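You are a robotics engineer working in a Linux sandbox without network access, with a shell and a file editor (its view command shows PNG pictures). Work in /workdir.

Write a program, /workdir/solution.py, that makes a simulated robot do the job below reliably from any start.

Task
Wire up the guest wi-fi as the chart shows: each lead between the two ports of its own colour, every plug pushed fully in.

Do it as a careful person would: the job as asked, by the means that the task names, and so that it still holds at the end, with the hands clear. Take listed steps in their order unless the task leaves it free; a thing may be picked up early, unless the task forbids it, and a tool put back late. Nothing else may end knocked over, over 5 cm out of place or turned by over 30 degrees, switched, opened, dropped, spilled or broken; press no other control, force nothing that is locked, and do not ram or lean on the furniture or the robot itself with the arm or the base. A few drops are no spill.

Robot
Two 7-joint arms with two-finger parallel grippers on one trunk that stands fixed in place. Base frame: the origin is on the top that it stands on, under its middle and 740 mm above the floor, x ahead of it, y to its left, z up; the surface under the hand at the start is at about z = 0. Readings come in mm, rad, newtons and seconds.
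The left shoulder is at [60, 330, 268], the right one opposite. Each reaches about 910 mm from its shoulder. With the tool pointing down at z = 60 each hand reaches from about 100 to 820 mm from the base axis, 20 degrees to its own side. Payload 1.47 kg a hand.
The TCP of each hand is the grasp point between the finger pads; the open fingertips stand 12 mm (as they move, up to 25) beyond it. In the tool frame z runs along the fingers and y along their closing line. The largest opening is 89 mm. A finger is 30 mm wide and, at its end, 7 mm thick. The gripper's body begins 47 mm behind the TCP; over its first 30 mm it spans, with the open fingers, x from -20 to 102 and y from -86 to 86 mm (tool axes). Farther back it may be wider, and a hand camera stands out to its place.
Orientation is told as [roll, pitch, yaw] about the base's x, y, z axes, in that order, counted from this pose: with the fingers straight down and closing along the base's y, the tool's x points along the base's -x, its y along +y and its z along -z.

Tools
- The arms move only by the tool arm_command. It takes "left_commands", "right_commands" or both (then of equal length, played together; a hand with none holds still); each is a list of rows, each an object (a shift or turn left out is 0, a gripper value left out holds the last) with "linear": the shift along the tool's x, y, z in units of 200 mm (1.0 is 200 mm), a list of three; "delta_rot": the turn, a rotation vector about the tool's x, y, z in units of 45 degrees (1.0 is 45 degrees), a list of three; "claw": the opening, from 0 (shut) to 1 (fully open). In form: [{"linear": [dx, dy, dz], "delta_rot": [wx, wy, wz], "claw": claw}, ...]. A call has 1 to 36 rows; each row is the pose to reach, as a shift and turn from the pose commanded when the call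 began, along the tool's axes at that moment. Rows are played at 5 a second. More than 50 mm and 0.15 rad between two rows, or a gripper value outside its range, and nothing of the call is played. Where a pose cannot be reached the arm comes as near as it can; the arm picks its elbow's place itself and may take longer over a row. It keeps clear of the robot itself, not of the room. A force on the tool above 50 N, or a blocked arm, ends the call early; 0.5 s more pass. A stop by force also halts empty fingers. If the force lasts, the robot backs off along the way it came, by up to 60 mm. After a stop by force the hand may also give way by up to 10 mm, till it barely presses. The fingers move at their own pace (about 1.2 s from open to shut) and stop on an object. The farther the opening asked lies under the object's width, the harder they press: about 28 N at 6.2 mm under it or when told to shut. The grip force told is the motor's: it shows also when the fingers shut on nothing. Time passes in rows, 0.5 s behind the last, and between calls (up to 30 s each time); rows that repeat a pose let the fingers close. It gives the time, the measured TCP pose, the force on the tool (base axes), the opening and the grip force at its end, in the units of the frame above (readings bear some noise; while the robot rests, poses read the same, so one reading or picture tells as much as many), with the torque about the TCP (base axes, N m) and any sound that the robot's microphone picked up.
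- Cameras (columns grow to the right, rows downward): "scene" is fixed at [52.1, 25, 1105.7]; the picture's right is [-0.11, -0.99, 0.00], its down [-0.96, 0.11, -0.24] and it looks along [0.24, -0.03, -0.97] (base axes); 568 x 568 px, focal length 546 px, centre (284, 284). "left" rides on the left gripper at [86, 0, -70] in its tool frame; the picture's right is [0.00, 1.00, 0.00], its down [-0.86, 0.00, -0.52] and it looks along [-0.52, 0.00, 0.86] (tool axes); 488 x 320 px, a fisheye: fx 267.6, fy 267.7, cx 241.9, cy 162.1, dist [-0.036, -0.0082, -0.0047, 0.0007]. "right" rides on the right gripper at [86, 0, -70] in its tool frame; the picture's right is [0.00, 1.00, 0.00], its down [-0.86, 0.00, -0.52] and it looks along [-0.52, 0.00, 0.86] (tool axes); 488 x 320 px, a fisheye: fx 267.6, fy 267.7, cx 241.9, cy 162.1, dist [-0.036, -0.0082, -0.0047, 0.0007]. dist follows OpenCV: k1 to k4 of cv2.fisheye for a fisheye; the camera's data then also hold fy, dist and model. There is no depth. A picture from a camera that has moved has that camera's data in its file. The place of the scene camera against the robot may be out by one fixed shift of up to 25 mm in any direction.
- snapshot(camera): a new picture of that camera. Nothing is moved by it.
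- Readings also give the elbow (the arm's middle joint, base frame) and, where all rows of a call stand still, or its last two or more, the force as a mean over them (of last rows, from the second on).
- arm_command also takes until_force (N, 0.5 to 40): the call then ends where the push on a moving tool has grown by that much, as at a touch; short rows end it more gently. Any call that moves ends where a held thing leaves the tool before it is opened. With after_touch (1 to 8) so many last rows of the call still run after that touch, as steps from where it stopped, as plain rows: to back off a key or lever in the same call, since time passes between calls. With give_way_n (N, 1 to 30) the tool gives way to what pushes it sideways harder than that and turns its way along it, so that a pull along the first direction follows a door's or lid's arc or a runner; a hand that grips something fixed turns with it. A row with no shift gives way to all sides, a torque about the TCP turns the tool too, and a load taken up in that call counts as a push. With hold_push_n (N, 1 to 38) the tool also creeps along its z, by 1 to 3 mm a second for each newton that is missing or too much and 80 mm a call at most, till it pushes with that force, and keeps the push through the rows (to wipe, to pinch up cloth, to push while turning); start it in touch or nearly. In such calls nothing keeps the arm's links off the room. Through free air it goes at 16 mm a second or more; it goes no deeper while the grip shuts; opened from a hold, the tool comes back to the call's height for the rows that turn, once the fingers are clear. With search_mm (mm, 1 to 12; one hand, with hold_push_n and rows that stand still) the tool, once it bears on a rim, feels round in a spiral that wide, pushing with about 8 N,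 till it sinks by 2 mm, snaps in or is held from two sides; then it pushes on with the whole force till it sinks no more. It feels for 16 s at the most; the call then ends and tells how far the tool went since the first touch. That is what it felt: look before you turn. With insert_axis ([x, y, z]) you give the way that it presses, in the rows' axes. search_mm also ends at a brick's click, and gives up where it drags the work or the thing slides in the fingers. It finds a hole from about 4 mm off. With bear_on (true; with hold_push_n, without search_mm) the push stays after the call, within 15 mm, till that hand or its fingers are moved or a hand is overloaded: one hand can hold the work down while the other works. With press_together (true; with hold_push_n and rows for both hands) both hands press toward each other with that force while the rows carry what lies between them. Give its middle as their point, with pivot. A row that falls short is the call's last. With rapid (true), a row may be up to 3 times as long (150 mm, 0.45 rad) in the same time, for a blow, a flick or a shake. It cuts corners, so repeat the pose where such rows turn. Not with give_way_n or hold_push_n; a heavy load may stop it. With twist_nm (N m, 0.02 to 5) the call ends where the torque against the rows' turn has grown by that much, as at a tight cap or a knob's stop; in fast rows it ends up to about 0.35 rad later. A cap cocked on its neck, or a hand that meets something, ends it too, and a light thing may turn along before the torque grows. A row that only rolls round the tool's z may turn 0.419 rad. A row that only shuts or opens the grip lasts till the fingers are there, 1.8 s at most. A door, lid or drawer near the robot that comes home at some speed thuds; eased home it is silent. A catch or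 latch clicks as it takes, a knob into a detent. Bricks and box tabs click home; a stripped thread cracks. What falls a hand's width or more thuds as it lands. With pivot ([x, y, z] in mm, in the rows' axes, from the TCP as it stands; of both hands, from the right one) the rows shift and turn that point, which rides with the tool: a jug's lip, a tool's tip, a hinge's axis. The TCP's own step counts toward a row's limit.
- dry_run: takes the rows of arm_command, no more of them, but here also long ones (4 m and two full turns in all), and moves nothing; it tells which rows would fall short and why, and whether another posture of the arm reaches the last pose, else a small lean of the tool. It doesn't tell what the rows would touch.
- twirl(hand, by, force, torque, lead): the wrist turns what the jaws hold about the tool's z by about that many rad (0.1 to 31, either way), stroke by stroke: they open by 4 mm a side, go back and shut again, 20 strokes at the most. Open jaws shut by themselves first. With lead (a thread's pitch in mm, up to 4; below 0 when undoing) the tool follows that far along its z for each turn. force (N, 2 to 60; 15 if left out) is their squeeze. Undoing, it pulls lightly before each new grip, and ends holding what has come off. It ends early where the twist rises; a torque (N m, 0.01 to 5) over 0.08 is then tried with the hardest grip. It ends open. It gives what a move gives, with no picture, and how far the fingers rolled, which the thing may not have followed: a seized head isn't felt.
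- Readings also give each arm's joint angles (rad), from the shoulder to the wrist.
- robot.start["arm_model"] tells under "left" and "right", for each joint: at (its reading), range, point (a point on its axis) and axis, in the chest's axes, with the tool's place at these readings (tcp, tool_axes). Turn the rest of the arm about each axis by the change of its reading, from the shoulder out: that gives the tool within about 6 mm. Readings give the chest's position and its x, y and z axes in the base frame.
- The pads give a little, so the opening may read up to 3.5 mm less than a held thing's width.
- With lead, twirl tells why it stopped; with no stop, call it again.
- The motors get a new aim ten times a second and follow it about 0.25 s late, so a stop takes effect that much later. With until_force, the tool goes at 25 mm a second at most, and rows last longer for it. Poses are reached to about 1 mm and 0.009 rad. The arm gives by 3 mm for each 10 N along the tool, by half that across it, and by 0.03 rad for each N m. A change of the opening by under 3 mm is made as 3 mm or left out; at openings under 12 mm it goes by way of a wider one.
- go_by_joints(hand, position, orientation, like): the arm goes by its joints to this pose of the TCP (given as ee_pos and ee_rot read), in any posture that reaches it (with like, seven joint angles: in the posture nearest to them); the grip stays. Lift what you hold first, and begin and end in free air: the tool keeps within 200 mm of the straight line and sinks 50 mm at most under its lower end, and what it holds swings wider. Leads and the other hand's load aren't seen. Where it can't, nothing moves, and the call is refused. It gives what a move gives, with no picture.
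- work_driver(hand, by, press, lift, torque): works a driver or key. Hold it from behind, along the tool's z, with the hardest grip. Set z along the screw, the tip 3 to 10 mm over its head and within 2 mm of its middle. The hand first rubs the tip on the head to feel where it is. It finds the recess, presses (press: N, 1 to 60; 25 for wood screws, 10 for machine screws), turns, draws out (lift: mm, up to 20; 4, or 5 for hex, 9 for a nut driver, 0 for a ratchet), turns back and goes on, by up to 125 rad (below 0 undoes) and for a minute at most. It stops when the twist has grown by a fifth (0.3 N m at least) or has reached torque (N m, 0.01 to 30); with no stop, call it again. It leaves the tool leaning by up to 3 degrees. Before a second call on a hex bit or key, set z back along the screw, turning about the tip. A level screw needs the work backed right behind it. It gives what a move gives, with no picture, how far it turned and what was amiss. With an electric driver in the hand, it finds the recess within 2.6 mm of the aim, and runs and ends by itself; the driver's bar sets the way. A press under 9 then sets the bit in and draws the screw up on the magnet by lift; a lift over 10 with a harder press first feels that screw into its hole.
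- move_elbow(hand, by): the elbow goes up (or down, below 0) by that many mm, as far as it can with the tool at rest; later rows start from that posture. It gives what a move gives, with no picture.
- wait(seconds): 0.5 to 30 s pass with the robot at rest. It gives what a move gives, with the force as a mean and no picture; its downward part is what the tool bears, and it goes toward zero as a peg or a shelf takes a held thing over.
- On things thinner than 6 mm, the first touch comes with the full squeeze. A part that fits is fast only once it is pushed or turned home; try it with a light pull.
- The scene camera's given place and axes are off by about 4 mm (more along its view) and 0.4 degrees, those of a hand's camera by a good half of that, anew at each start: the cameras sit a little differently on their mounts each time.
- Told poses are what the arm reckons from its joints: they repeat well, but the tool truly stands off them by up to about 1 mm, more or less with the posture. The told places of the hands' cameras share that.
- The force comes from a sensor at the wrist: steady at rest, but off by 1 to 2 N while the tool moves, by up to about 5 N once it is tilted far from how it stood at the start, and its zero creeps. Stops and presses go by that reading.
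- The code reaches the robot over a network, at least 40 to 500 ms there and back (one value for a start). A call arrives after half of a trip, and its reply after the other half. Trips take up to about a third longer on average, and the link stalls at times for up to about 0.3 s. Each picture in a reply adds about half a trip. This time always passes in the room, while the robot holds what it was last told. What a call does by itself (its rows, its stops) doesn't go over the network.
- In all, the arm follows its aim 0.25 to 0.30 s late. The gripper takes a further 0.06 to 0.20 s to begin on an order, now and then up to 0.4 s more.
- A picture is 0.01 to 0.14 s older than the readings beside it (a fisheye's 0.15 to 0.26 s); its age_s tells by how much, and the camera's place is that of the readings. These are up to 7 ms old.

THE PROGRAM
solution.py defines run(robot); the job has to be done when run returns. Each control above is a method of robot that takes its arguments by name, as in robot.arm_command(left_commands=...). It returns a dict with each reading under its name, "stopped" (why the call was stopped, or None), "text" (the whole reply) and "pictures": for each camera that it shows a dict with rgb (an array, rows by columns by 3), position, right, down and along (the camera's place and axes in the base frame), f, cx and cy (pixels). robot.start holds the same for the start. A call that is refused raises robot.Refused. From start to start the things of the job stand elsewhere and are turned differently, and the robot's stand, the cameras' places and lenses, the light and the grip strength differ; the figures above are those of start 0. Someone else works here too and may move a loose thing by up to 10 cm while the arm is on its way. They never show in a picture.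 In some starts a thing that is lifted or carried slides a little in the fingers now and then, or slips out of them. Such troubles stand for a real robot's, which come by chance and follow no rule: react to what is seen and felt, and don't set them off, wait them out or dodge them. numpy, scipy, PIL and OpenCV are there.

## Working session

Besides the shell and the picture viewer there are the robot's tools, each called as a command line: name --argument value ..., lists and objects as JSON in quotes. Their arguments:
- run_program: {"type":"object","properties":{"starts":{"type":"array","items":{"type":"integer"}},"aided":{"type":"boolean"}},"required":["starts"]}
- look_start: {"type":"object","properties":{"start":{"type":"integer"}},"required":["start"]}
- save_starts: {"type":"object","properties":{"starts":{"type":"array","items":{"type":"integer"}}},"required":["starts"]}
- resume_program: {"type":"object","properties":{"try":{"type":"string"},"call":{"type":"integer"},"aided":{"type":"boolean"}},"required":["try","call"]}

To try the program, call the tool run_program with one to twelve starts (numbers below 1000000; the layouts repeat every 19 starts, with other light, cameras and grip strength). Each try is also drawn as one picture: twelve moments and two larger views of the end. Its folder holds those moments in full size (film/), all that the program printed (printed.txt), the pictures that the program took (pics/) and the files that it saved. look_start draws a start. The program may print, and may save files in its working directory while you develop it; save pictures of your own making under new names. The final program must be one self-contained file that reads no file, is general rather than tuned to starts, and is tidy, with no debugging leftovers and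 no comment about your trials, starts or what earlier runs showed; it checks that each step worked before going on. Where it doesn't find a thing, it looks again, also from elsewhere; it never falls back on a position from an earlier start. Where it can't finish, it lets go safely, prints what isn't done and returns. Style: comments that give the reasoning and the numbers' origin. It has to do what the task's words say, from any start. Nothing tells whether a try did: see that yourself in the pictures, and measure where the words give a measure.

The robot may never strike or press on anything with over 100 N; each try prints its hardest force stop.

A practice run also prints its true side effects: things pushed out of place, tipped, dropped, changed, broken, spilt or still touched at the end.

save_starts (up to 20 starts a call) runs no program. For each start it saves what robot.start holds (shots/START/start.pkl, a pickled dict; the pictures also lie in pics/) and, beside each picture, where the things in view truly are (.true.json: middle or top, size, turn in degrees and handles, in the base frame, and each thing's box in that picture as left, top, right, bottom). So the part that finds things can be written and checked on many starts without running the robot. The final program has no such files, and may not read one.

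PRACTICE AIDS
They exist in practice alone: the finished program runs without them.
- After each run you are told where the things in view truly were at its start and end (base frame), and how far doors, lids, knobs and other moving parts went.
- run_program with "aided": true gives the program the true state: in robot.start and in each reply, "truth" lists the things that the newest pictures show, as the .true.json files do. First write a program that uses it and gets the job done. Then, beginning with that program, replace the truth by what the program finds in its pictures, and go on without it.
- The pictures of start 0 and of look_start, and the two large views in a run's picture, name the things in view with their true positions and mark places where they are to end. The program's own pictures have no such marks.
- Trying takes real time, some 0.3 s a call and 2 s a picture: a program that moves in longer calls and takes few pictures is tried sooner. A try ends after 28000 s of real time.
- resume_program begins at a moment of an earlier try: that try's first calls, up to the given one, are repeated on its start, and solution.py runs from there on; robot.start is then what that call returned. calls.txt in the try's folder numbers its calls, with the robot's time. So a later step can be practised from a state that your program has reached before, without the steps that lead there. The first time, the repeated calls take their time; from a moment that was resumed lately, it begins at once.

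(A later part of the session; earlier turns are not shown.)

```bash
cd /workdir && cat src/20_see.py src/30_ports.py
```

```text
# ----------------------------------------------------------------------------- pictures

# Hue of each lead in degrees, and how far a pixel may be off it. Yellow is kept narrow
# because the wooden board lies at about 33 degrees.
HUES = {"green": (147, 22), "yellow": (50, 11), "blue": (216, 18), "red": (1, 14)}
COLOURS = (*HUES, "white")
UP = np.array([0.0, 0.0, 1.0])


def ramp(value, low, high):
    return np.clip((value - low) / (high - low), 0.0, 1.0).astype(np.float32)


def grid(centre, first, second, half_first, half_second, step):
    """Points of a flat patch: columns run along `first`, rows along `second`."""
    a, b = (np.arange(-round(half / step), round(half / step) + 1) * step
            for half in (half_first, half_second))
    return centre + a[None, :, None] * first + b[:, None, None] * second


def best_match(image, template):
    """Best normalised correlation, and its offset from the image's middle in pixels."""
    scores = cv2.matchTemplate(image, template, cv2.TM_CCOEFF_NORMED)
    _, score, _, (column, row) = cv2.minMaxLoc(scores)
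    if not (0 < column < scores.shape[1] - 1 and 0 < row < scores.shape[0] - 1):
        return 0.0, np.zeros(2)
    vertex = [(a - c) / min(2 * (a - 2 * b + c), -1e-9) for a, b, c in
              (scores[row, column - 1:column + 2], scores[row - 1:row + 2, column])]
    return score, np.array([column, row]) + vertex - (np.array(scores.shape[::-1]) - 1) / 2


class View:
    """One picture of a hand camera, with the geometry to measure in it."""

    def __init__(self, picture, arm):
        self.picture, self.arm = picture, arm
        self.tool, self.opening = arm.pose, arm.width
        left, _, right = np.linalg.svd(np.stack([picture[k] for k in ("right", "down", "along")], 1))
        self.told_axes = left @ right
        rgb = picture["rgb"].astype(np.float32)
        # The grey table fills the rows farthest from the fingers: it sets white and exposure.
        near = rgb[:120, 60:-60].reshape(-1, 3)
        plain = near[np.ptp(near, axis=1) <= np.maximum(0.3 * near.max(1), np.ptp(near, axis=1).min())]
        self.rgb = rgb / np.maximum(np.percentile(plain, 60, axis=0), 20.0).astype(np.float32)
        hue, saturation, self.value = cv2.split(cv2.cvtColor(self.rgb, cv2.COLOR_RGB2HSV))
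        vivid = ramp(saturation, 0.2, 0.65) * ramp(self.value, 0.15, 0.4)
        self.maps = {colour: vivid * ramp(np.abs((hue - middle + 180) % 360 - 180), spread + 2, spread - 3)
                     for colour, (middle, spread) in HUES.items()}
        # For white things: the logarithm of the brightness, and how coloured a pixel is instead.
        self.grey = np.dstack([np.log(self.rgb.mean(2) + 0.02), np.maximum.reduce(list(self.maps.values()))])
        self.maps["white"] = self.rgb.min(2)

    def place(self, mount=None):
        """Camera position and axes, corrected by how the camera sits on its mount."""
        mount = self.arm.mount if mount is None else mount
        return self.picture["position"] + self.told_axes @ mount[:3], self.told_axes @ turn(mount[3:])

    def project(self, points, mount=None):
        origin, axes = self.place(mount)
        local, lens = (np.asarray(points) - origin) @ axes, self.picture
        radius = np.hypot(local[..., 0], local[..., 1]) + 1e-9
        angle = np.minimum(np.arctan2(radius, local[..., 2]), 1.3)
        scale = angle * np.polyval([*lens["dist"][::-1], 1.0], angle ** 2) / radius
        return local[..., :2] * scale[..., None] * (lens["f"], lens["fy"]) + (lens["cx"], lens["cy"])

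    def sample(self, image, points):
        pixels = self.project(points).astype(np.float32)
        return cv2.remap(image, pixels, None, cv2.INTER_LINEAR, borderMode=cv2.BORDER_CONSTANT)

    def shows(self, points):
        """Which points are in the picture and not behind the fingers."""
        u, v = np.moveaxis(self.project(points), -1, 0)
        rows, columns = self.value.shape
        edge_u, edge_v = np.minimum(u, columns - 1 - u), np.minimum(v, rows - 1 - v)
        inside = (edge_u > 1) & (edge_v > 1) & (edge_u + 0.7 * edge_v > 32)   # corners are black
        tip = self.project(self.fingertips())
        gap = self.project(self.fingertips(-15.0, -8.0))[:, 0]
        below = v > tip[:, 1].min() - 3
        return inside & (~below | ((u > gap.min()) & (u < gap.max()) & (v < rows - 45)))

    def sees_table(self, points):
        """Which points on the table are shown steeply enough to judge what lies there."""
        offset = points - self.place()[0]
        return self.shows(points) & (np.hypot(offset[..., 0], offset[..., 1]) < -1.4 * offset[..., 2])

    def fingertips(self, along=15.0, across=0.0, up=0.0):
        """The outer corners of the fingers' ends, or points offset from them."""
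        local = np.array([(along, side * (self.opening / 2 + FINGER + across), reach(self.opening) - up)
                          for side in (-1, 1)])
        return self.tool[0] + local @ self.tool[1].T

    def finger_marks(self):
        """Where the fingertips' corners are in the picture, as (point, pixel) pairs."""
        # Measured in the hand cameras, the outline ends 0.55 mm farther out and 0.9 mm
        # higher than the finger's nominal size says, as the pad stops short of the tip.
        corners = np.array([self.fingertips(along, across, up) for along in (15.0, -15.0)
                            for across in (0.55, -FINGER) for up in (0.9, 15.0)])
        shade, marks = np.minimum(self.value, 0.6), []
        for finger in np.swapaxes(corners, 0, 1):
            outline = self.project(finger)
            u, v = np.round(outline[0]).astype(int)
            half, room, fine = 9, 18, 8
            drawn = np.full(((2 * half + 1) * fine,) * 2, 255, np.uint8)
            hull = cv2.convexHull(np.round((outline - (u - half, v - half) + 0.5) * fine - 0.5).astype(np.int32))
            cv2.fillConvexPoly(drawn, hull, 0)
            template = cv2.resize(cv2.GaussianBlur(drawn.astype(np.float32), (0, 0), 0.7 * fine),
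                                  None, fx=1 / fine, fy=1 / fine, interpolation=cv2.INTER_AREA)
            score, offset = best_match(cv2.getRectSubPix(shade, (2 * (half + room) + 1,) * 2,
                                                         (float(u), float(v))), template)
            if score > 0.93:
                marks.append((finger[0], outline[0] + offset))
        return marks

# ----------------------------------------------------------------------------- ports

PORT_HEIGHT = 50.0            # rough, for the first search; the survey then measures it
PLATE = (27.5, 22.0)          # the coloured plate round each port, width by height
HOLES = {"network": (13.0, 9.3), "barrel": (6.7, 6.7), "usb-a": (13.5, 6.0), "usb-c": (10.0, 4.0)}
KINDS = {"green": ["network"], "yellow": ["network"], "blue": ["network"], "red": ["barrel"],
         "white": ["usb-a", "usb-c"]}


def plate_template(kind, half_width, half_height, step):
    """A bright plate with its dark hole, on a dark ground."""
    y, z, _ = np.abs(np.moveaxis(grid(np.zeros(3), *np.eye(3)[:2], half_width, half_height, step), -1, 0))
    width, height = HOLES[kind]
    past_hole = np.hypot(y, z) - width / 2 if kind == "barrel" else np.maximum(y - width / 2, z - height / 2)
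    within = np.minimum(PLATE[0] / 2 - y, PLATE[1] / 2 - z)
    return ramp(np.minimum(past_hole, within), -0.9, 0.9)


class Port:
    def __init__(self, colour, kind, point):
        self.colour, self.kind, self.point = colour, kind, point
        self.sightings = []     # (view, pixel of the hole's middle)
        self.filled = False

    def __str__(self):
        return "%s %s port at y = %.0f" % (self.colour, self.kind, self.point[1])


def scan_for_plates(view, colour, depths, yaw):
    """Likely plates of one colour as (score, point), in upright planes at these distances."""
    step, ahead, across = 1.5, heading(yaw), heading(yaw + np.pi / 2)
    template = plate_template(KINDS[colour][0], 18.0, 12.0, step)
    ring = template / template.sum()
    image = view.maps[colour] * (1.0 if colour == "white" else view.value)
    scores, middles = [], []
    for depth in depths:
        points = grid(depth * ahead + PORT_HEIGHT * UP, across, UP, 700.0, 12.0, step)
        strip = view.sample(image, points)
        middle = points[len(points) // 2, template.shape[1] // 2:-(template.shape[1] // 2)]
        vivid = cv2.matchTemplate(strip, ring, cv2.TM_CCORR)[0] > 0.25
        scores.append(cv2.matchTemplate(strip, template, cv2.TM_CCOEFF_NORMED)[0] * vivid * view.shows(middle))
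        middles.append(middle)
    scores, middles = np.concatenate(scores), np.concatenate(middles)
    return strongest([(scores[k], middles[k]) for k in np.flatnonzero(scores > 0.55)], 30.0)


def strongest(candidates, apart):
    """Candidates (score, point, ...) by falling score, without those near a better one."""
    kept = []
    for candidate in sorted(candidates, key=lambda c: -c[0]):
        if all(np.linalg.norm(candidate[1] - other[1]) > apart for other in kept):
            kept.append(candidate)
    return kept


def face_line(points):
    """Distance and yaw of the upright plane that most of these points lie in."""
    points = np.array(points)
    slopes = [(a[0] - b[0]) / (a[1] - b[1]) for a in points for b in points if a[1] - b[1] > 60.0]
    yaw = -np.arctan(np.median(slopes)) if slopes else 0.0
    return np.median(points @ heading(yaw)), yaw


def find_row(views):
    """Distance and yaw of the boxes' fronts, from the coloured plates; None if too few show."""
    plates = [plate for colour in HUES for plate in strongest(
        [plate for view in views for plate in scan_for_plates(view, colour, np.arange(330, 560, 3.0), 0.0)],
        30.0)[:2]]
    return face_line([point for _, point in plates]) if len(plates) >= 3 else None


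def find_ports(views, depth, yaw):
    """Up to two ports of each colour. Looking only along the row leaves out chart and lettering."""
    return [Port(colour, KINDS[colour][0], point) for colour in COLOURS for _, point in strongest(
        [plate for view in views for plate in scan_for_plates(view, colour, depth + np.arange(-8, 9, 2.0), yaw)],
        30.0)[:2]]


def sight_hole(view, port, yaw, kind, room=7.0, half_width=12.0, half_height=9.5):
    """Match the inside of a port's plate: (score, point of the hole's middle on the face)."""
    step, across = 0.25, heading(yaw + np.pi / 2)
    patch = view.sample(view.value, grid(port.point, across, UP, half_width + room, half_height + room, step))
    score, offset = best_match(patch, plate_template(kind, half_width, half_height, step))
    return score, port.point + step * (offset[0] * across + offset[1] * UP)


def measure_ports(ports, views, arms):
    """Fit the ports' places and the cameras' seats on their mounts to all sightings at once.

    The fingertips, whose place on the tool is known, tie each camera to its hand.
    """
    _, yaw = face_line([port.point for port in ports])
    for port in ports:
        near = [view for view in views
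                if view.shows(grid(port.point, heading(yaw + np.pi / 2), UP, 14.0, 14.0, 14.0)).all()
                and np.linalg.norm(port.point - view.place()[0]) < 330.0]
        matches = {kind: [sight_hole(view, port, yaw, kind) for view in near] for kind in KINDS[port.colour]}
        port.kind = max(matches, key=lambda kind: sum(score for score, _ in matches[kind]))
        port.sightings = [(view, view.project(point))
                          for view, (score, point) in zip(near, matches[port.kind]) if score > 0.7]
    marks = [(view, *mark) for view in views for mark in view.finger_marks()]
    rough = np.array([port.point for port in ports])

    def misfit(unknown):
        mounts = dict(zip(arms, unknown[:12].reshape(2, 6)))
        points = unknown[12:].reshape(-1, 3)
        # Each term is scaled by its likely error: 0.4 mm for a told pose, 0.8 px for a
        # fingertip, 1.5 to 3 mm and 0.003 rad for a mount, 15 mm for the rough places.
        terms = [(view.project(point, mounts[view.arm]) - pixel) / view.picture["f"]
                 * np.linalg.norm(point - view.picture["position"]) / 0.4
                 for port, point in zip(ports, points) for view, pixel in port.sightings]
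        terms += [(view.project(point, mounts[view.arm]) - pixel) / 0.8 for view, point, pixel in marks]
        terms += [mount / (1.5, 1.5, 3.0, 0.003, 0.003, 0.003) for mount in mounts.values()]
        # The boxes stand in one row with their ports at one height.
        line = np.polyval(np.polyfit(points[:, 1], points[:, 0], 1), points[:, 1])
        return np.concatenate([*terms, points[:, 0] - line, points[:, 2] - points[:, 2].mean(),
                               (points - rough).ravel() / 15.0])

    # False matches are weighed down from round to round.
    fit, weights = np.concatenate([*(arm.mount for arm in arms), rough.ravel()]), 1.0
    for _ in range(4):
        fit = least_squares(lambda unknown: weights * misfit(unknown), fit, x_scale="jac", max_nfev=3).x
        weights = 1.0 / np.sqrt(1.0 + (misfit(fit) / 2.5) ** 4)
    for arm, mount in zip(arms, fit[:12].reshape(2, 6)):
        arm.mount = mount
    for port, point in zip(ports, fit[12:].reshape(-1, 3)):
        port.point = point
```

```bash
cd /workdir && cat src/40_plugs.py src/50_grasp.py
```

```text
# ----------------------------------------------------------------------------- plugs

# Width, height and length of a plug's body and the length of its metal tip, in mm.
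Size = namedtuple("Size", "width height length tip")
SIZES = {"network": Size(15.0, 13.0, 25.0, 14.0), "barrel": Size(12.0, 12.0, 25.0, 11.0),
         "usb-a": Size(17.0, 10.0, 25.0, 10.0), "usb-c": Size(13.0, 9.0, 23.0, 7.5)}
NECK = 6.0        # width of the sleeve that leads from the body to the cord
CHAMFER = 2.0     # the body's edges are rounded, so its outline lies this far under its top


class Plug:
    """A plug lying on the table: `point` is under the middle of its body's front face."""

    def __init__(self, colour, kind, point, yaw, score, view):
        self.colour, self.kind, self.size = colour, kind, SIZES[kind]
        self.point, self.yaw, self.score, self.view = point, yaw, score, view
        self.middle = self.at(-self.size.length / 2)

    def at(self, ahead, left=0.0, up=0.0):
        """Points given in the plug's own axes."""
        ahead, left, up = (np.asarray(v)[..., None] for v in (ahead, left, up))
        return self.point + ahead * heading(self.yaw) + left * heading(self.yaw + np.pi / 2) + up * UP

    def shown_in(self, view):
        return view.sees_table(self.at([0, 0, -25, -25, -40], [-10, 10, -10, 10, 0], 7.0)).all()


def outline_score(view, colour, size, places, gap, base=0.0):
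    """How well a plug's outline fits the picture at each place (x, y of its middle, yaw).

    Pairs of points `gap` inside and outside the outline are compared. Sharp edges count
    and slow changes do not, so a white plug is found in the hand's shadow as well.
    """
    width, length = size.width / 2, size.length / 2
    edges = [(a, side * width, 0, side) for side in (-1, 1) for a in np.linspace(2 - length, length - 2, 6)]
    edges += [(length, b * (width - 1.5), 1, 0) for b in (-1, -0.8, 0.8, 1)]
    edges += [(-length, b * (width - 1.0), -1, 0) for b in (-1, 1)]
    # The neck and the cord tell the rear from the front.
    edges += [(-length - back, side * half, 0, side) for side in (-1, 1)
              for back, half in ((5, 3.3), (10, 2.6), (15, 2.0), (20, 2.0))]
    edges = np.array(edges)
    spin = np.exp(1j * places[:, 2:])
    spot = (places[:, :1] + 1j * places[:, 1:2]) + spin * (edges[:, 0] + 1j * edges[:, 1])
    normal = spin * (edges[:, 2] + 1j * edges[:, 3])
    body = edges[:, 0] >= -length
    top = np.where(body, size.height - CHAMFER, size.height / 2) + np.zeros(spot.shape)
    # A side that faces the camera is seen down to the table.
    facing = body & (((complex(*view.place()[0][:2]) - spot) * normal.conj()).real > 0)
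    inner = spot - np.where(body, gap, np.abs(edges[:, 1])) * normal
    core = spot - np.where(body, width, np.abs(edges[:, 1])) * normal
    outer = spot + np.where(body, gap, gap + 1.0) * normal
    points = np.concatenate([np.stack([flat.real, flat.imag, base + height], -1)
                             for flat, height in ((inner, top), (core, top), (outer, top * ~facing))])
    if colour == "white":
        level, tint = np.moveaxis(view.sample(view.grey, points).reshape(3, -1, len(edges), 2), -1, 0)
        # White plastic is at least 1.25 times as bright as the table beside it.
        step = np.tanh((level[:2].min(0) - level[2]) / 0.22)
        contrast = (1 - tint[:2].max(0)) * np.where(tint[2] > 0.5, 0.4, step)
    else:
        level = view.sample(view.maps[colour], points).reshape(3, -1, len(edges))
        contrast = level[:2].min(0) - level[2]
    parts = np.stack([part.mean(1) for part in np.split(contrast, [6, 12, 16, 18], axis=1)])
    return (0.18, 0.18, 0.14, 0.06, 0.18) @ parts + 0.26 * np.sort(parts[[0, 1, 2, 4]], axis=0)[:2].mean(0)


def fit_plug(view, colour, kind, middle):
    """The best fitting plug of this kind near a point, from coarse to fine."""
    size = SIZES[kind]
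    pixel = np.linalg.norm(middle - view.place()[0]) / view.picture["f"]
    best = np.array([*middle[:2], 0.0])
    for span, swing, turns, gap in ((6.0, np.pi, 31, 2.5), (2.4, 0.15, 7, 1.5), (0.9, 0.05, 7, 1.0)):
        shifts = np.linspace(-span, span, 7)
        places = best + np.stack(np.meshgrid(shifts, shifts, np.linspace(-swing, swing, turns)), -1).reshape(-1, 3)
        scores = outline_score(view, colour, size, places, max(gap, 1.7 * pixel))
        best = places[np.argmax(scores)]
        if scores.max() < 0.3:
            break
    point = np.array([*best[:2], 0.0]) + size.length / 2 * heading(best[2])
    return Plug(colour, kind, point, wrap(best[2]), scores.max(), view)


def find_plugs(view, allowed):
    """Loose plugs in one picture; `allowed` tells where on the table they may lie."""
    step, origin = 2.0, view.place()[0]
    points = grid(np.array([origin[0], origin[1], 7.0]), *np.eye(3)[:2], *[min(1.5 * origin[2], 420.0)] * 2, step)
    usable = view.sees_table(points) & allowed(points)
    grey = view.sample(view.grey, points)
    plugs = []
    for colour in COLOURS:
        if colour == "white":
            plain = (1 - grey[..., 1]) * usable + 1e-4
            near, far = (cv2.GaussianBlur(grey[..., 0] * plain, (0, 0), sigma) / cv2.GaussianBlur(plain, (0, 0), sigma)
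                         for sigma in (3.0 / step, 9.0 / step))
            blobs = (near - far) * 8 * plain
        else:
            blobs = cv2.GaussianBlur(view.sample(view.maps[colour], points), (0, 0), 4.5 / step)
        peaks = usable & (blobs > 0.5) & (blobs == cv2.dilate(blobs, np.ones((9, 9))))
        seeds = strongest(list(zip(blobs[peaks], points[peaks])), 12.0)[:8]
        fits = [fit_plug(view, colour, kind, seed) for _, seed in seeds for kind in KINDS[colour]]
        fits = [(plug.score, plug.middle, plug) for plug in fits if plug.score > 0.45 and plug.shown_in(view)]
        plugs += [plug for _, _, plug in strongest(fits, 22.0)]
    return plugs


def clutter(view, points):
    """Where a patch of table (1 mm a point) is covered by some lead."""
    level, tint = np.moveaxis(view.sample(view.grey, points), -1, 0)
    level = np.clip(150 + 60 * level, 0, 255).astype(np.uint8)
    bright = level.astype(int) - cv2.medianBlur(level, 17) > 11     # a fifth brighter: white cord
    return ((tint > 0.5) | bright) & view.shows(points)


def surroundings(plug):
    """Places (ahead, left) in the plug's axes where other things lie beside it, and on it."""
    view, size = plug.view, plug.size
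    ahead, left = np.meshgrid(np.arange(-70.0, 31.0), np.arange(-40.0, 41.0))
    points = plug.at(ahead, left, 3.0)
    # The plug itself hides a strip of the table on the side away from the camera.
    slant = (view.place()[0] - plug.middle) @ heading(plug.yaw + np.pi / 2) / view.place()[0][2]
    own = np.any([np.abs(left + slant * (up - 3.0)) < size.width / 2 + 1.5
                  for up in (0.0, size.height)], 0)
    beside = clutter(view, points) & ~own
    top = plug.at(ahead, left, size.height + 2.0)
    foreign = np.max([view.sample(view.maps[colour], top) for colour in HUES if colour != plug.colour], 0) > 0.6
    if plug.colour != "white":
        foreign |= (view.sample(view.maps[plug.colour], top) < 0.2) & (ahead < -4) & (ahead > 2 - size.length)
    upon = foreign & (np.abs(left) < size.width / 2 - 3.5) & (ahead > -size.length - 6) & (ahead < size.tip)
    return (np.stack([ahead[where], left[where]], 1) for where in (beside, upon))


def seating(view, port, yaw):
    """How well a plug's outline fits in front of a port, and how far it stands out (mm)."""
    size, gaps = SIZES[port.kind], np.arange(-4.0, 10.0, 0.5)
    middles = grid(port.point - size.length / 2 * heading(yaw), heading(yaw + np.pi / 2), UP, 1.5, 0.0, 0.75)
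    middles = (middles - gaps[:, None, None] * heading(yaw)).reshape(-1, 3)
    places = np.column_stack([middles[:, :2], np.full(len(middles), yaw)])
    scores = outline_score(view, port.colour, size, places, 1.2, port.point[2] - size.height / 2)
    scores = scores.reshape(len(gaps), -1).max(1)
    return scores.max(), gaps[np.argmax(scores)]

# ----------------------------------------------------------------------------- grasps

TRAVEL = 95.0         # TCP height at which fingers and a held plug clear the plugs already in
HOVER = 70.0          # from this far back along the tool the camera sees round the plug
# With the fingers' middle this far behind the plug's front, 6 mm of the body stay free
# of the 30 mm wide fingers, so the plug may creep in them and still go home.
PUSH_GRIP = 21.0
CORD_GRIP = 46.0      # on the neck and cord behind the body, for a plug that is hemmed in
DEEP, SHALLOW = 1.3, 4.8      # fingertips just over the table, or just over a 4 mm cord on it


class Grasp:
    """A way to take a lying plug by its sides.

    `back` is how far behind the plug's front the fingertips' middle comes, `floor` how high
    over the table, `spare` how much wider than the plug they open. `lean` tips the wrist
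    toward the plug's front, which reaches plugs close to the robot; `flip` puts the
    camera on the front's side. Only an upright grasp at PUSH_GRIP serves to plug in.
    """

    def __init__(self, plug, back, floor, spare, lean=0.0, flip=False):
        self.plug, self.back, self.floor, self.lean, self.flip = plug, back, floor, lean, flip
        self.width = NECK if back == CORD_GRIP else plug.size.width
        self.opening = max(self.width, 10.0) + spare
        self.style = (back, floor, lean, flip)
        self.can_push = back == PUSH_GRIP and not lean
        self.pose = self.pose_for(plug.point, plug.yaw)
        self.cost = 0.0

    def pose_for(self, point, yaw):
        """The tool's pose when the plug's front stands over `point` at this yaw."""
        tool = attitude(yaw + np.pi, -self.lean) if self.flip else attitude(yaw, self.lean)
        tips = point - self.back * heading(yaw) + (self.floor + 15.0 * abs(np.sin(self.lean))) * UP
        return tips - reach(self.width) * tool[:, 2], tool

    def hull(self, goal):
        """Points all over fingers, knuckles and the gripper's underside at a pose."""
        half = self.opening / 2
        slices = ((25.0, -15, 15, half + FINGER), (3.0, -15, 15, half + 13.0), (-15.0, -19, 19, half + 28.0),
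                  (-47.0, -20, 35, half + 45.0), (-47.0, 35, 102, 30.0), (-110.0, -45, 102, 45.0))
        local = [(x, y, z) for z, front, rear, out in slices
                 for x in np.linspace(front, rear, 4) for y in np.linspace(-out, out, 9)]
        return goal[0] + np.array(local) @ goal[1].T

    def under_fingers(self, places, margin):
        """Which places (ahead, left) lie where the fingers come down or close."""
        return ((np.abs(places[:, 0] + self.back) < 15.0 + margin)
                & (np.abs(places[:, 1]) < self.opening / 2 + FINGER + margin))


def hover(goal):
    return goal[0] - HOVER * goal[1][:, 2], goal[1]


def possible_grasps(plug, others):
    """Grasps of a plug, each with a cost for what lies in the fingers' way."""
    beside, upon = surroundings(plug)
    # Other plugs with their stiff necks are too tall to reach over.
    bodies = np.array([other.at(ahead, left * other.size.width / 2) - plug.point for other in others
                       for ahead in np.linspace(-36, other.size.tip, 10) for left in (-1, 0, 1)]).reshape(-1, 3)
    bodies = bodies @ np.stack([heading(plug.yaw), heading(plug.yaw + np.pi / 2)], 1)
    styles = [(PUSH_GRIP, 0.0, False, 0.0), (PUSH_GRIP, 0.0, True, 0.0),
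              (PUSH_GRIP, 0.25, False, 4.2), (PUSH_GRIP, 0.25, True, 4.2),
              (PUSH_GRIP, -0.15, True, 4.4), (PUSH_GRIP, -0.22, True, 4.4), (PUSH_GRIP, -0.35, True, 5.0),
              (PUSH_GRIP, -0.25, False, 4.6), (8.0, -0.35, True, 5.0),
              (13.0, 0.5, False, 4.8), (13.0, 0.5, True, 5.0), (8.0, 0.7, False, 5.5),
              (30.0, 0.0, False, 5.0), (30.0, 0.0, True, 5.0), (3.0, 0.0, False, 5.0), (3.0, 0.0, True, 5.0),
              (CORD_GRIP, 0.0, False, 6.5), (CORD_GRIP, 0.0, True, 6.5), (CORD_GRIP, -0.25, False, 7.0),
              (CORD_GRIP, -0.12, True, 7.0), (CORD_GRIP, -0.25, True, 7.0)]
    grasps = []
    for back, lean, flip, effort in styles:
        options = [Grasp(plug, back, floor, spare, lean, flip)
                   for floor in (DEEP, SHALLOW) for spare in (13.0, 9.0, 5.5)]
        for grasp in options:
            cords = np.count_nonzero(grasp.under_fingers(beside, 1.0))
            grasp.cost = (effort + (options[0].opening - grasp.opening) / 10
                          + (2.0 if grasp.floor == SHALLOW else 0.0)
                          + (1.0 if grasp.floor == SHALLOW else 6.0) * min(cords / 12, 1.0)
                          + 8.0 * min(np.count_nonzero(grasp.under_fingers(upon, 1.0)) / 15, 1.0)
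                          + 12.0 * grasp.under_fingers(bodies, 1.5).any())
        for floor in (DEEP,) if back == CORD_GRIP else (DEEP, SHALLOW):
            grasps.append(min((g for g in options if g.floor == floor), key=lambda g: g.cost))
    return grasps, len(upon) > 15
```

```bash
cd /workdir && cat src/60_job.py src/x_debug.py
```

```text
# ----------------------------------------------------------------------------- the job

WALL_GAP = 218.0      # the side walls stand this far beyond the outermost ports
HANDS_APART = 250.0   # sideways; each gripper is 172 mm wide
ACROSS = 110.0        # how far a hand may work beyond the robot's middle
SURE = 0.62           # cords and shadows fit a plug's outline less well than this
# Millimetres that the arm gives for each newton at the tool (ahead, left, up). A push ahead
# also makes it dip, which would jam the plug if the command did not rise with it.
GIVE = np.array([[0.5, 0.0, 0.22], [0.0, 0.25, 0.0], [0.22, 0.0, 0.33]])
PUSHES = (12, 18, 24, 30, 35, 40, 44, 46, 46)    # plugs need 5 to 45 N; the arm stops at 50

Move = namedtuple("Move", "cost arm grasp port path plan plugs_in")


class Job:
    def __init__(self, robot):
        self.arms = [Arm(robot, "left"), Arm(robot, "right")]
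        for arm in self.arms:
            # Until the ports tell more, go no farther out than now or than the shoulder needs.
            arm.wall = max(490.0, arm.outreach(arm.joints[None])[0] + 10.0)
        self.ports, self.plugs, self.views = [], [], []
        self.failures = []      # (where a plug lay, style of the grasp that failed there)
        self.searches = 0

    # ---- places

    def set_row(self, depth, yaw):
        self.face, self.yaw = depth, yaw
        self.ahead, self.across = heading(yaw), heading(yaw + np.pi / 2)

    def before_row(self, distance, sideways, height):
        return (self.face - distance) * self.ahead + sideways * self.across + height * UP

    def on_table(self, points):
        """Where a loose plug may lie: before the board, between the walls, off the arms' feet."""
        free = (points @ self.ahead < self.face - 7.0) & (points[..., 0] > 90.0)
        for arm in self.arms:
            free &= (arm.side * points[..., 1] < arm.wall + 15.0) \
                & (np.linalg.norm((points - arm.shoulder)[..., :2], axis=-1) > 80.0)
        return free

    def clear_of_row(self, points):
        """Whether the hand's points, coming from above, miss the boxes and the plugs in them."""
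        distance = self.face - points @ self.ahead
        hit = (distance < 5.0) & (points[:, 2] < 88.0)
        for port in self.ports:
            if port.filled:
                hit |= (distance < 42.0) & (np.abs((points - port.point) @ self.across) < 11.0) \
                    & (points[:, 2] < port.point[2] + 10.0)
        return not hit.any()

    def make_room(self, arm, path):
        """Send the other hand aside if this one is going to need the place."""
        other = self.arms[arm is self.arms[0]]
        needed = max(other.side * goal[0][1] for goal in [arm.aim, *path]) + HANDS_APART
        if other.side * other.aim[0][1] < needed:
            other.go(*[pose((x, other.side * max(y, needed + 5.0), 190.0), yaw)
                       for x, y in ((340, 270), (360, 200), (360, 340), (390, 270)) for yaw in (0.0, np.pi)])

    def look_from(self, arm, choices, opening=None):
        """A picture from one of these poses, or None where the arm has no room for any."""
        try:
            self.make_room(arm, choices)
            arm.go(*choices, opening=opening)
        except Trouble:
            return None
        self.views.append(arm.look())
        return self.views[-1]

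    def nearer_arm(self, sideways):
        return self.arms[int(sideways < 0)]

    # ---- finding the ports

    def first_look(self):
        """Find the row of boxes from where the cameras see their fronts."""
        for places in (((340, 170, -0.3), (350, 140, -0.2), (340, 250, -0.2), (380, 130, -0.2)),
                       ((310, 140, -0.15), (330, 130, 0.0)), ((420, 140, -0.3), (440, 130, -0.2))):
            for arm in sorted(self.arms, key=lambda arm: arm.side * arm.pose[0][1]):
                self.look_from(arm, [pose((x, arm.side * y, 190.0), 0.0, pitch) for x, y, pitch in places])
            row = find_row(self.views)
            if row:
                return self.set_row(*row)
        raise Trouble("the ports are nowhere to be seen")

    def look_at_row(self, arm, sideways, pitch, swing):
        """A close picture of the ports; the open fingers stay over the boxes' tops."""
        self.look_from(arm, [pose(self.before_row(15.0 - 65.0 * lean, sideways, 115.0), self.yaw + yaw, lean)
                             for lean, yaw in ((pitch, swing), (pitch / 2, swing), (pitch / 2, 0.0), (0.0, 0.0))],
                       FULL_OPENING)

    def survey_ports(self):
        """Measure all ten ports; varied views also calibrate the hand cameras."""
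        self.first_look()
        self.list_ports()
        for arm in self.arms:
            outer = max([arm.side * port.point @ self.across - 30.0 for port in self.ports] + [200.0])
            for share, pitch, swing in ((0.0, -0.45, 0.0), (0.33, -0.1, 0.3), (0.67, -0.45, -0.2), (1.0, -0.2, 0.0)):
                self.look_at_row(arm, arm.side * (50.0 + share * (outer - 50.0)), pitch, arm.side * swing)
            # Here the fingertips show against the light table.
            self.look_from(arm, [pose(self.before_row(100.0, arm.side * y, TRAVEL)) for y in (250, 200, 150)])
        for pitch in (-0.3, -0.1, None):
            self.list_ports()
            measure_ports(self.ports, self.views, self.arms)
            self.set_row(*face_line([port.point for port in self.ports]))
            places = [port.point @ self.across for port in self.ports if len(port.sightings) < 2]
            if len(self.ports) < 2 * len(COLOURS):
                places += list(np.linspace(130.0 - self.arms[1].wall, self.arms[0].wall - 130.0, 6))
            if not places or pitch is None:
                break
            for sideways in sorted(places):
                self.look_at_row(self.nearer_arm(sideways), sideways, pitch, 0.0)
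        self.ports = [port for port in self.ports if port.sightings]
        self.views = []

    def list_ports(self):
        self.ports = find_ports(self.views, self.face, self.yaw)
        if len(self.ports) < 3:
            raise Trouble("too few ports were found")
        for arm in self.arms:
            arm.wall = max([490.0] + [arm.side * port.point[1] + WALL_GAP for port in self.ports])

    # ---- finding the plugs

    def note(self, view):
        """Bring the list of loose plugs up to date with a picture."""
        if view is None:
            return
        found = [plug for plug in find_plugs(view, self.on_table) if not self.is_plugged(plug)]
        self.plugs = found + [old for old in self.plugs if not old.shown_in(view) and not any(
            new.colour == old.colour and np.linalg.norm(new.middle - old.middle) < 25.0 for new in found)]

    def is_plugged(self, plug):
        """Whether what seems to lie on the table is in fact a plug up in its port."""
        eye = plug.view.place()[0]
        for port in self.ports:
            seen = eye + (plug.middle - eye) * (eye[2] - port.point[2]) / eye[2]
            if port.filled and port.colour == plug.colour \
                    and np.linalg.norm(seen - port.point + 15.0 * self.ahead) < 22.0:
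                return True
        return False

    def overview(self, arm, sideways, distance=70.0, height=225.0, pitch=0.25):
        """Look down on the table, toward the board or from over it, whichever is easier."""
        sideways = arm.side * min(arm.side * sideways, arm.wall - 130.0)
        choices = []
        for inward, lean in ((0.0, pitch), (40.0, pitch), (0.0, pitch / 2), (80.0, pitch / 2)):
            y = sideways - arm.side * inward
            choices += [pose(self.before_row(distance, y, height), 0.0, lean),
                        pose(self.before_row(distance + 35.0, y, height), np.pi, 0.25 - lean / 2)]
        self.note(self.look_from(arm, choices, 28.0))

    def search_table(self):
        """Look over the whole table, each time from other places."""
        distance, height, pitch, count = ((70, 225, 0.25, 2), (90, 190, 0.5, 3), (40, 150, 0.15, 3),
                                          (130, 170, 0.6, 4))[self.searches % 4]
        self.searches += 1
        self.plugs = []
        for arm in self.arms:
            for y in np.linspace(80.0, arm.wall - 110.0 - 200.0 / count, count):
                self.overview(arm, arm.side * y, distance, height, pitch)

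    def wanted(self, doubtful):
        """The loose plugs still to go in, each with its port: the left plug to the left port."""
        pairs = []
        for colour in COLOURS:
            ports = sorted((p for p in self.ports if p.colour == colour and not p.filled), key=lambda p: p.point[1])
            plugs = sorted((p for p in self.plugs if p.colour == colour and (doubtful or p.score > SURE)),
                           key=lambda p: -p.score)[:len(ports)]
            for rank, plug in enumerate(sorted(plugs, key=lambda p: p.middle[1])):
                fitting = [port for port in ports if port.kind == plug.kind] or ports
                pairs.append((plug, fitting[rank] if len(fitting) == len(plugs) else
                              min(fitting, key=lambda port: abs(port.point[1] - plug.middle[1]))))
        return pairs

    # ---- choosing the next move

    def way_to_port(self, grasp, port):
        """Lift, carry, line up, home and up again."""
        home = grasp.pose_for(port.point - grasp.plug.size.height / 2 * UP, self.yaw)
        before = (home[0] - (grasp.plug.size.tip + 15.0) * self.ahead, home[1])
        return [raised(grasp.pose, TRAVEL), raised(before, TRAVEL), before,
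                (home[0] + 15.0 * self.ahead, home[1]), raised(home, 130.0)]

    def free_spots(self, plug, port):
        """Places to lay a plug down for a better grasp, the best first."""
        ends = sorted([plug.point @ self.across, port.point @ self.across])
        mates = [other.point for other in self.ports if other.colour == port.colour and other.filled]
        spots = []
        # From 90 mm on, the camera clears the boxes whichever way round the hand is turned.
        for distance in (95.0, 112.0, 135.0):
            for sideways in np.arange(ends[0] - 100.0, ends[1] + 100.0, 20.0):
                point = self.before_row(distance, sideways, 0.0)
                middle = point - 20.0 * self.ahead
                patch = grid(middle + 3.0 * UP, self.ahead, self.across, 35.0, 25.0, 1.0)
                view = next((view for view in self.views[::-1] if view.sees_table(patch[::10, ::10]).all()), None)
                cost = (5.0 * clutter(view, patch).mean() if view else 0.3) + distance / 400
                cost += sum(np.linalg.norm(other.middle - middle) < 45.0 for other in self.plugs)
                cost += abs(sideways - port.point @ self.across) / 400
                # An upright hand gets no nearer than 235 mm to its shoulder; a cord spans 250 mm.
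                cost += sum(np.linalg.norm((middle - arm.shoulder)[:2]) < 235.0 for arm in self.arms)
                cost += sum(2.0 if other.filled else 0.4 for other in self.ports
                            if other is not port and abs(other.point @ self.across - sideways) < 40.0)
                cost += sum(max(0.0, np.linalg.norm(point - mate) - 250.0) / 10 for mate in mates)
                spots.append((-cost, point))
        return [(-merit, point) for merit, point in strongest(spots, 30.0)[:12]]

    def way_to_spot(self, grasp, spot, yaw, covered):
        """Lift, carry, lay down and up again; from under a cord the plug is first drawn back."""
        down = grasp.pose_for(spot, yaw)
        start = (grasp.pose[0] + 3.0 * UP - covered * 40.0 * heading(grasp.plug.yaw), grasp.pose[1])
        return [start, raised(start, TRAVEL), raised(down, TRAVEL), down, raised(down, 130.0)]

    def ways(self, grasp, port, covered, spots):
        """Where a grasp may take its plug, as (added cost, poses, whether that is the port)."""
        if grasp.can_push and not covered:
            yield 0.0, self.way_to_port(grasp, port), True
        for draw in (True, False) if covered else (False,):
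            for cost, spot in spots:
                for share in (0.0, 0.7):
                    way = self.way_to_spot(grasp, spot, share * grasp.plug.yaw, draw)
                    if self.clear_of_row(grasp.hull(way[3])):
                        yield 4.0 * grasp.can_push + cost, way, False

    def delay(self, plug, port, others):
        """How much rather this plug should wait for others.

        The stiff cord shoves a plug ahead when its mate goes in, and a cord that hangs from
        a port bars the table before it. So plugs near the board or before this port go first.
        """
        distance, cost = self.face - plug.point @ self.ahead, 0.0
        for other in others:
            nearness = self.face - other.point @ self.ahead
            if other.colour == plug.colour and nearness < min(distance, 90.0):
                cost += 2.5
            if nearness < 130.0 and abs((other.middle - port.point) @ self.across) < 45.0:
                cost += 3.5 - nearness / 65.0
        return distance / 150 + min(cost, 3.5)

    def choose(self, doubtful=False):
        """The easiest move that brings some plug nearer its port, or None."""
        options = []
        for plug, port in self.wanted(doubtful):
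            others = [other for other in self.plugs if other is not plug and other.score > SURE]
            grasps, covered = possible_grasps(plug, others)
            failed = [style for place, style in self.failures if np.linalg.norm(place - plug.middle) < 12.0]
            covered |= not self.clear_of_row(plug.at([0.0, plug.size.tip]))
            urgency = self.delay(plug, port, others) + 3.0 * covered + 4.0 * (1 - plug.score)
            for grasp in grasps:
                if self.clear_of_row(grasp.hull(grasp.pose)):
                    for arm in self.arms:
                        inner = min(arm.side * plug.point[1], arm.side * port.point[1] + 60.0 * (not grasp.can_push))
                        if inner > -ACROSS:
                            cost = (urgency + grasp.cost + len(failed) + 4.0 * failed.count(grasp.style)
                                    + max(0.0, -inner) / 100 - 1.5 * self.hovers_over(arm, grasp))
                            options.append((cost, arm, grasp, port, covered))
        best, spots = None, {}
        for cost, arm, grasp, port, covered in sorted(options, key=lambda option: option[0]):
            if best and best.cost <= cost:
                break
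            if not len(arm.postures(grasp.pose)):
                continue
            if grasp.plug not in spots:
                spots[grasp.plug] = self.free_spots(grasp.plug, port)
            for extra, way, plugs_in in self.ways(grasp, port, covered, spots[grasp.plug]):
                if best and best.cost <= cost + extra:
                    break
                path = [hover(grasp.pose), grasp.pose, *way]
                plan = len(arm.postures(way[3])) and arm.plan(path)
                if plan:
                    total = cost + extra + plan[0] / 4
                    if not best or total < best.cost:
                        best = Move(total, arm, grasp, port, path, plan, plugs_in)
                    break
        return best

    def hovers_over(self, arm, grasp):
        """Whether the plug was last seen in the very last picture, from right over it."""
        view = grasp.plug.view
        return view is self.views[-1] and view.arm is arm and near(view.tool, arm.pose, 2.0, 0.05) \
            and near(view.tool, hover(grasp.pose), 16.0, 0.3)

    # ---- handling a plug

    def carry_out(self, move):
        arm, grasp = move.arm, move.grasp
        fresh = self.hovers_over(arm, grasp)
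        self.make_room(arm, move.path)
        try:
            arm.begin(move.path, move.plan, grasp.opening)
            if not fresh:
                # The plug may have moved; it is taken only after a last look from close by.
                self.views.append(arm.look())
                return self.note(self.views[-1])
            self.plugs.remove(grasp.plug)
            self.pick(arm, grasp)
            arm.check_way(move.path[2:])
            if move.plugs_in:
                self.plug_in(arm, grasp, move.port, move.path[2:])
            else:
                self.lay_down(arm, grasp, move.path[2:])
        except Trouble as trouble:
            print("%s plug: %s" % (grasp.plug.colour, trouble))
            self.failures.append((grasp.plug.middle, grasp.style))
            self.let_go(arm, grasp)
        mates = [plug.middle for plug in self.plugs if plug.colour == grasp.plug.colour and plug.score > SURE]
        self.overview(arm, arm.side * max(arm.side * np.mean([arm.aim[0], *mates], 0)[1], 0.0))

    def pick(self, arm, grasp):
        """Feel down round the plug, grip it and make sure by its width that it is the plug alone."""
        if not arm.move(grasp.pose, until_force=7.0):
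            if arm.pose[0][2] > grasp.pose[0][2] - grasp.floor + SHALLOW + 1.0:
                raise Trouble("the fingers met something on their way down")
            arm.move((arm.pose[0] + 1.5 * UP, grasp.pose[1]))
        arm.grip(0.0)
        if abs(arm.width - grasp.width) > (2.5 if grasp.width == NECK else 1.2):
            raise Trouble("the fingers closed to %.1f mm, which is not its width" % arm.width)
        grasp.height, grasp.width = arm.pose[0][2], arm.width

    def check_held(self, arm, grasp):
        if abs(arm.width - grasp.width) > 2.0:
            raise Trouble("it slipped out of the fingers")

    def carry(self, arm, grasp, path):
        """Move with the plug; the call ends early if it drops or its cord is caught."""
        done = arm.move(*path, step=25.0, hold=2)
        self.check_held(arm, grasp)
        if not done:
            raise Trouble("it was held back on its way")

    def lay_down(self, arm, grasp, way):
        self.carry(arm, grasp, way[:3])
        down = way[3][0] + (grasp.height - grasp.pose[0][2]) * UP, way[3][1]
        arm.move(down, until_force=5.0)
        arm.grip(grasp.opening)
        arm.move(way[4])

    def let_go(self, arm, grasp):
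        """After trouble: put down gently whatever is still held, and get the hand up."""
        if 3.0 < arm.width < grasp.opening - 3.0 and arm.pose[0][2] > grasp.pose[0][2] + 10.0:
            place = arm.pose[0] - max(0.0, arm.pose[0] @ self.ahead - (self.face - 120.0)) * self.ahead
            tool = grasp.pose_for(place, self.yaw)[1] if arm.pose[0][2] < TRAVEL - 10.0 and grasp.can_push else arm.aim[1]
            arm.move((place, tool), step=15.0)
            arm.move((np.array([*place[:2], grasp.pose[0][2] + 0.5]), tool), until_force=5.0)
        arm.grip(grasp.opening)
        arm.move(raised(arm.aim, 130.0))

    def plug_in(self, arm, grasp, port, way):
        size, tool = grasp.plug.size, way[2][1]
        home = port.point - grasp.back * self.ahead + (grasp.height - size.height / 2) * UP
        start = home - (size.tip + 6.0) * self.ahead
        self.carry(arm, grasp, [*way[:2], (way[2][0] + (start[2] - way[2][0][2]) * UP, tool), (start, tool)])
        rest = arm.force
        # The arm stops up to a millimetre off its command; the next one makes up for that.
        arm.move((start + (start - arm.pose[0]) + 11.0 * self.ahead, tool), step=4.0, hold=2)
        for attempt in range(3):
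            missing = (home - arm.pose[0]) @ self.ahead
            if not arm.snapped and (attempt or missing > size.tip - 1.5):
                self.feel_for_hole(arm)
            if arm.snapped or self.push_home(arm, grasp, rest, tool):
                break
        else:
            self.relax(arm, rest, tool)
            raise Trouble("it would not go into the " + str(port))
        # The snap comes a few millimetres before the end; a moderate push takes up the rest.
        self.press(arm, rest, tool, 15.0)
        self.relax(arm, rest, tool)
        port.filled = True
        arm.grip(size.width + 12.0)
        arm.move(raised(arm.aim, 130.0))

    def feel_for_hole(self, arm):
        arm.move(arm.aim, hold_push_n=12.0, search_mm=6.0, insert_axis=(arm.aim[1].T @ self.ahead).tolist())

    def press(self, arm, rest, tool, force):
        """One step toward a pure push of `force` along the port, with no load across it."""
        axes = np.stack([self.ahead, self.across, UP], 1)
        step = axes @ GIVE @ (axes.T @ (arm.force - rest) + (force, 0.0, 0.0))
        step *= min(1.0, (6.0 if force else 25.0) / max(np.linalg.norm(step), 1e-6))
        arm.move((arm.aim[0] + step, arm.aim[1]), hold=2)

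    def push_home(self, arm, grasp, rest, tool):
        """Push harder and harder until the plug is heard to snap in."""
        for force in PUSHES:
            self.press(arm, rest, tool, force)
            if arm.snapped:
                return True
            self.check_held(arm, grasp)
        return False

    def relax(self, arm, rest, tool):
        """Take the load off the arm, or it would spring forward as the fingers open."""
        for _ in range(4):
            if np.linalg.norm(arm.force - rest) < 3.5:
                break
            self.press(arm, rest, tool, 1.0)

    # ---- the whole

    def inspect(self):
        """Look at every port that should be filled; tells whether all those plugs are there."""
        intact = True
        for arm in self.arms:
            unseen = sorted((port for port in self.ports if port.filled and self.nearer_arm(port.point[1]) is arm),
                            key=lambda port: arm.side * port.point[1])
            while unseen:
                group = [port for port in unseen if np.linalg.norm(port.point - unseen[0].point) < 110.0]
                unseen = unseen[len(group):]
                sideways = np.mean([port.point for port in group], 0) @ self.across
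                view = self.look_from(arm, [pose(self.before_row(distance, sideways, 150.0), self.yaw + yaw, lean)
                                            for distance, yaw, lean in ((5.0, 0.0, 0.1), (20.0, 0.0, 0.0),
                                                                        (85.0, np.pi, 0.1))], 28.0)
                for port in group if view else ():
                    score, gap = seating(view, port, self.yaw)
                    if score < 0.35:
                        port.filled = intact = False
        return intact

    def work(self):
        self.survey_ports()
        self.search_table()
        for _ in range(90):
            move = self.choose() or (self.choose(True) if self.searches > 2 else None)
            if move:
                self.carry_out(move)
            elif all(port.filled for port in self.ports) and self.inspect() or self.searches >= 9:
                return
            else:
                self.search_table()

import pickle,time
class Spy:
    def __init__(s,r): s.r=r;s.start=r.start;s.Refused=r.Refused;s.log=[('start',{},r.start)];s.t=0;s.notes=[]
    def __getattr__(s,n):
        def f(**k):
            o=getattr(s.r,n)(**k);s.log.append((n,k,o));s.t=o.get('time_s',s.t)
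            extra=[l for l in o['text'].split('\n') if not l.startswith(('left','right','chest','time','stops so','hardest'))]
            if n!='snapshot' and extra: say('    #',extra)
            return o
        return f
def say(*a):
    SPY.notes.append('%d %.0f '%(len(SPY.log)-1,SPY.t)+' '.join(str(x) for x in a))
def trace(cls,name,before=None,after=None):
    f=getattr(cls,name)
    def g(self,*a,**k):
        if before: before(self,*a,**k)
        t=time.process_time();r=f(self,*a,**k)
        if after: after(self,r,time.process_time()-t,*a,**k)
        return r
    setattr(cls,name,g)
def _ch(j,m,t,*a):
    if not m: return say('choose: none %.1fs'%t)
    g=m.grasp;p=g.plug
    say('choose %.1fs'%t,m.arm.name,p.colour,p.kind,p.point[:2].round(),'yaw %.0f sc %.2f'%(np.degrees(p.yaw),p.score),g.style,'open',g.opening,'gc %.1f cost %.1f plan %.1f'%(g.cost,m.cost,m.plan[0]),'IN %.0f'%m.port.point[1] if m.plugs_in else 'MOVE','fresh' if j.hovers_over(m.arm,g) else '')
trace(Job,'choose',after=_ch)
trace(Job,'survey_ports',after=lambda j,r,t:say('ports',[(p.colour[0],*p.point.round(1).tolist(),len(p.sightings)) for p in j.ports],[a.wall for a in j.arms]))
trace(Job,'search_table',after=lambda j,r,t:say('search',[(p.colour[0],*p.point[:2].round().tolist(),round(float(p.score),2)) for p in j.plugs]))
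def _pi(j,arm,g,port,way): j._h=port.point-g.back*j.ahead+(g.height-g.plug.size.height/2)*UP;j._n=0
trace(Job,'plug_in',before=_pi)
def _st(tag):
    def f(j,*a,**k):
        arm=[x for x in a if isinstance(x,Arm)][0]
        say('  ',tag,a[-1] if tag=='press' else '',(arm.pose[0]-j._h).round(1),'F',arm.force.round(1),'rot',(turn_between(attitude(j.yaw+np.pi*(arm.pose[1][0,0]>0)),arm.pose[1])*1000).round(),'w',arm.width)
    return f
trace(Job,'press',before=_st('press'));trace(Job,'feel_for_hole',before=_st('FEEL'));trace(Job,'relax',after=lambda j,r,t,*a:_st('relaxed')(j,*a))
def _tr(j,arm,g):
    T=[o.get('truth') for n,k,o in SPY.log if n=='snapshot'][-1] or []
    T=[t for t in T if t['name']==g.plug.colour+' plug']
    if not T: return
    t=min(T,key=lambda t:np.linalg.norm(np.array(t['centre'][:2])-g.plug.middle[:2]));yaw=np.radians(t['yaw']+90)
    p=np.array([*t['centre'][:2],0.])+heading(yaw)*{'network':5.5,'barrel':7,'usb-a':7,'usb-c':7.5}[g.plug.kind];d=g.plug.point-p
    say('  ERR',arm.name,g.plug.kind,g.flip,'along %.1f side %.1f yaw %.1f z %s tilt %s'%(d@heading(yaw),d@heading(yaw+np.pi/2),np.degrees(wrap(g.plug.yaw-yaw)),t['centre'][2],t.get('tilt')),t['size'])
trace(Job,'pick',before=_tr,after=lambda j,r,t,arm,g:say('  picked w',arm.width,'dz %.1f'%(g.height-g.pose[0][2])))
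_seat=seating
def seating(v,p,y):
    r=_seat(v,p,y);say('  seat',p,'%.2f %.1f'%r,v.tool[1][0,0]>0);return r
_print=print
def print(*a): say('PRINT',*a);_print(*a)
_run=globals().get('run') or (lambda robot:Job(robot).work())
def run(robot):
    global SPY
    np.set_printoptions(precision=2,suppress=True,linewidth=150)
    SPY=Spy(robot)
    try: _run(SPY)
    finally:
        pickle.dump(SPY.log,open('log.pkl','wb'));open('notes.txt','w').write('\n'.join(SPY.notes)+'\n')
```

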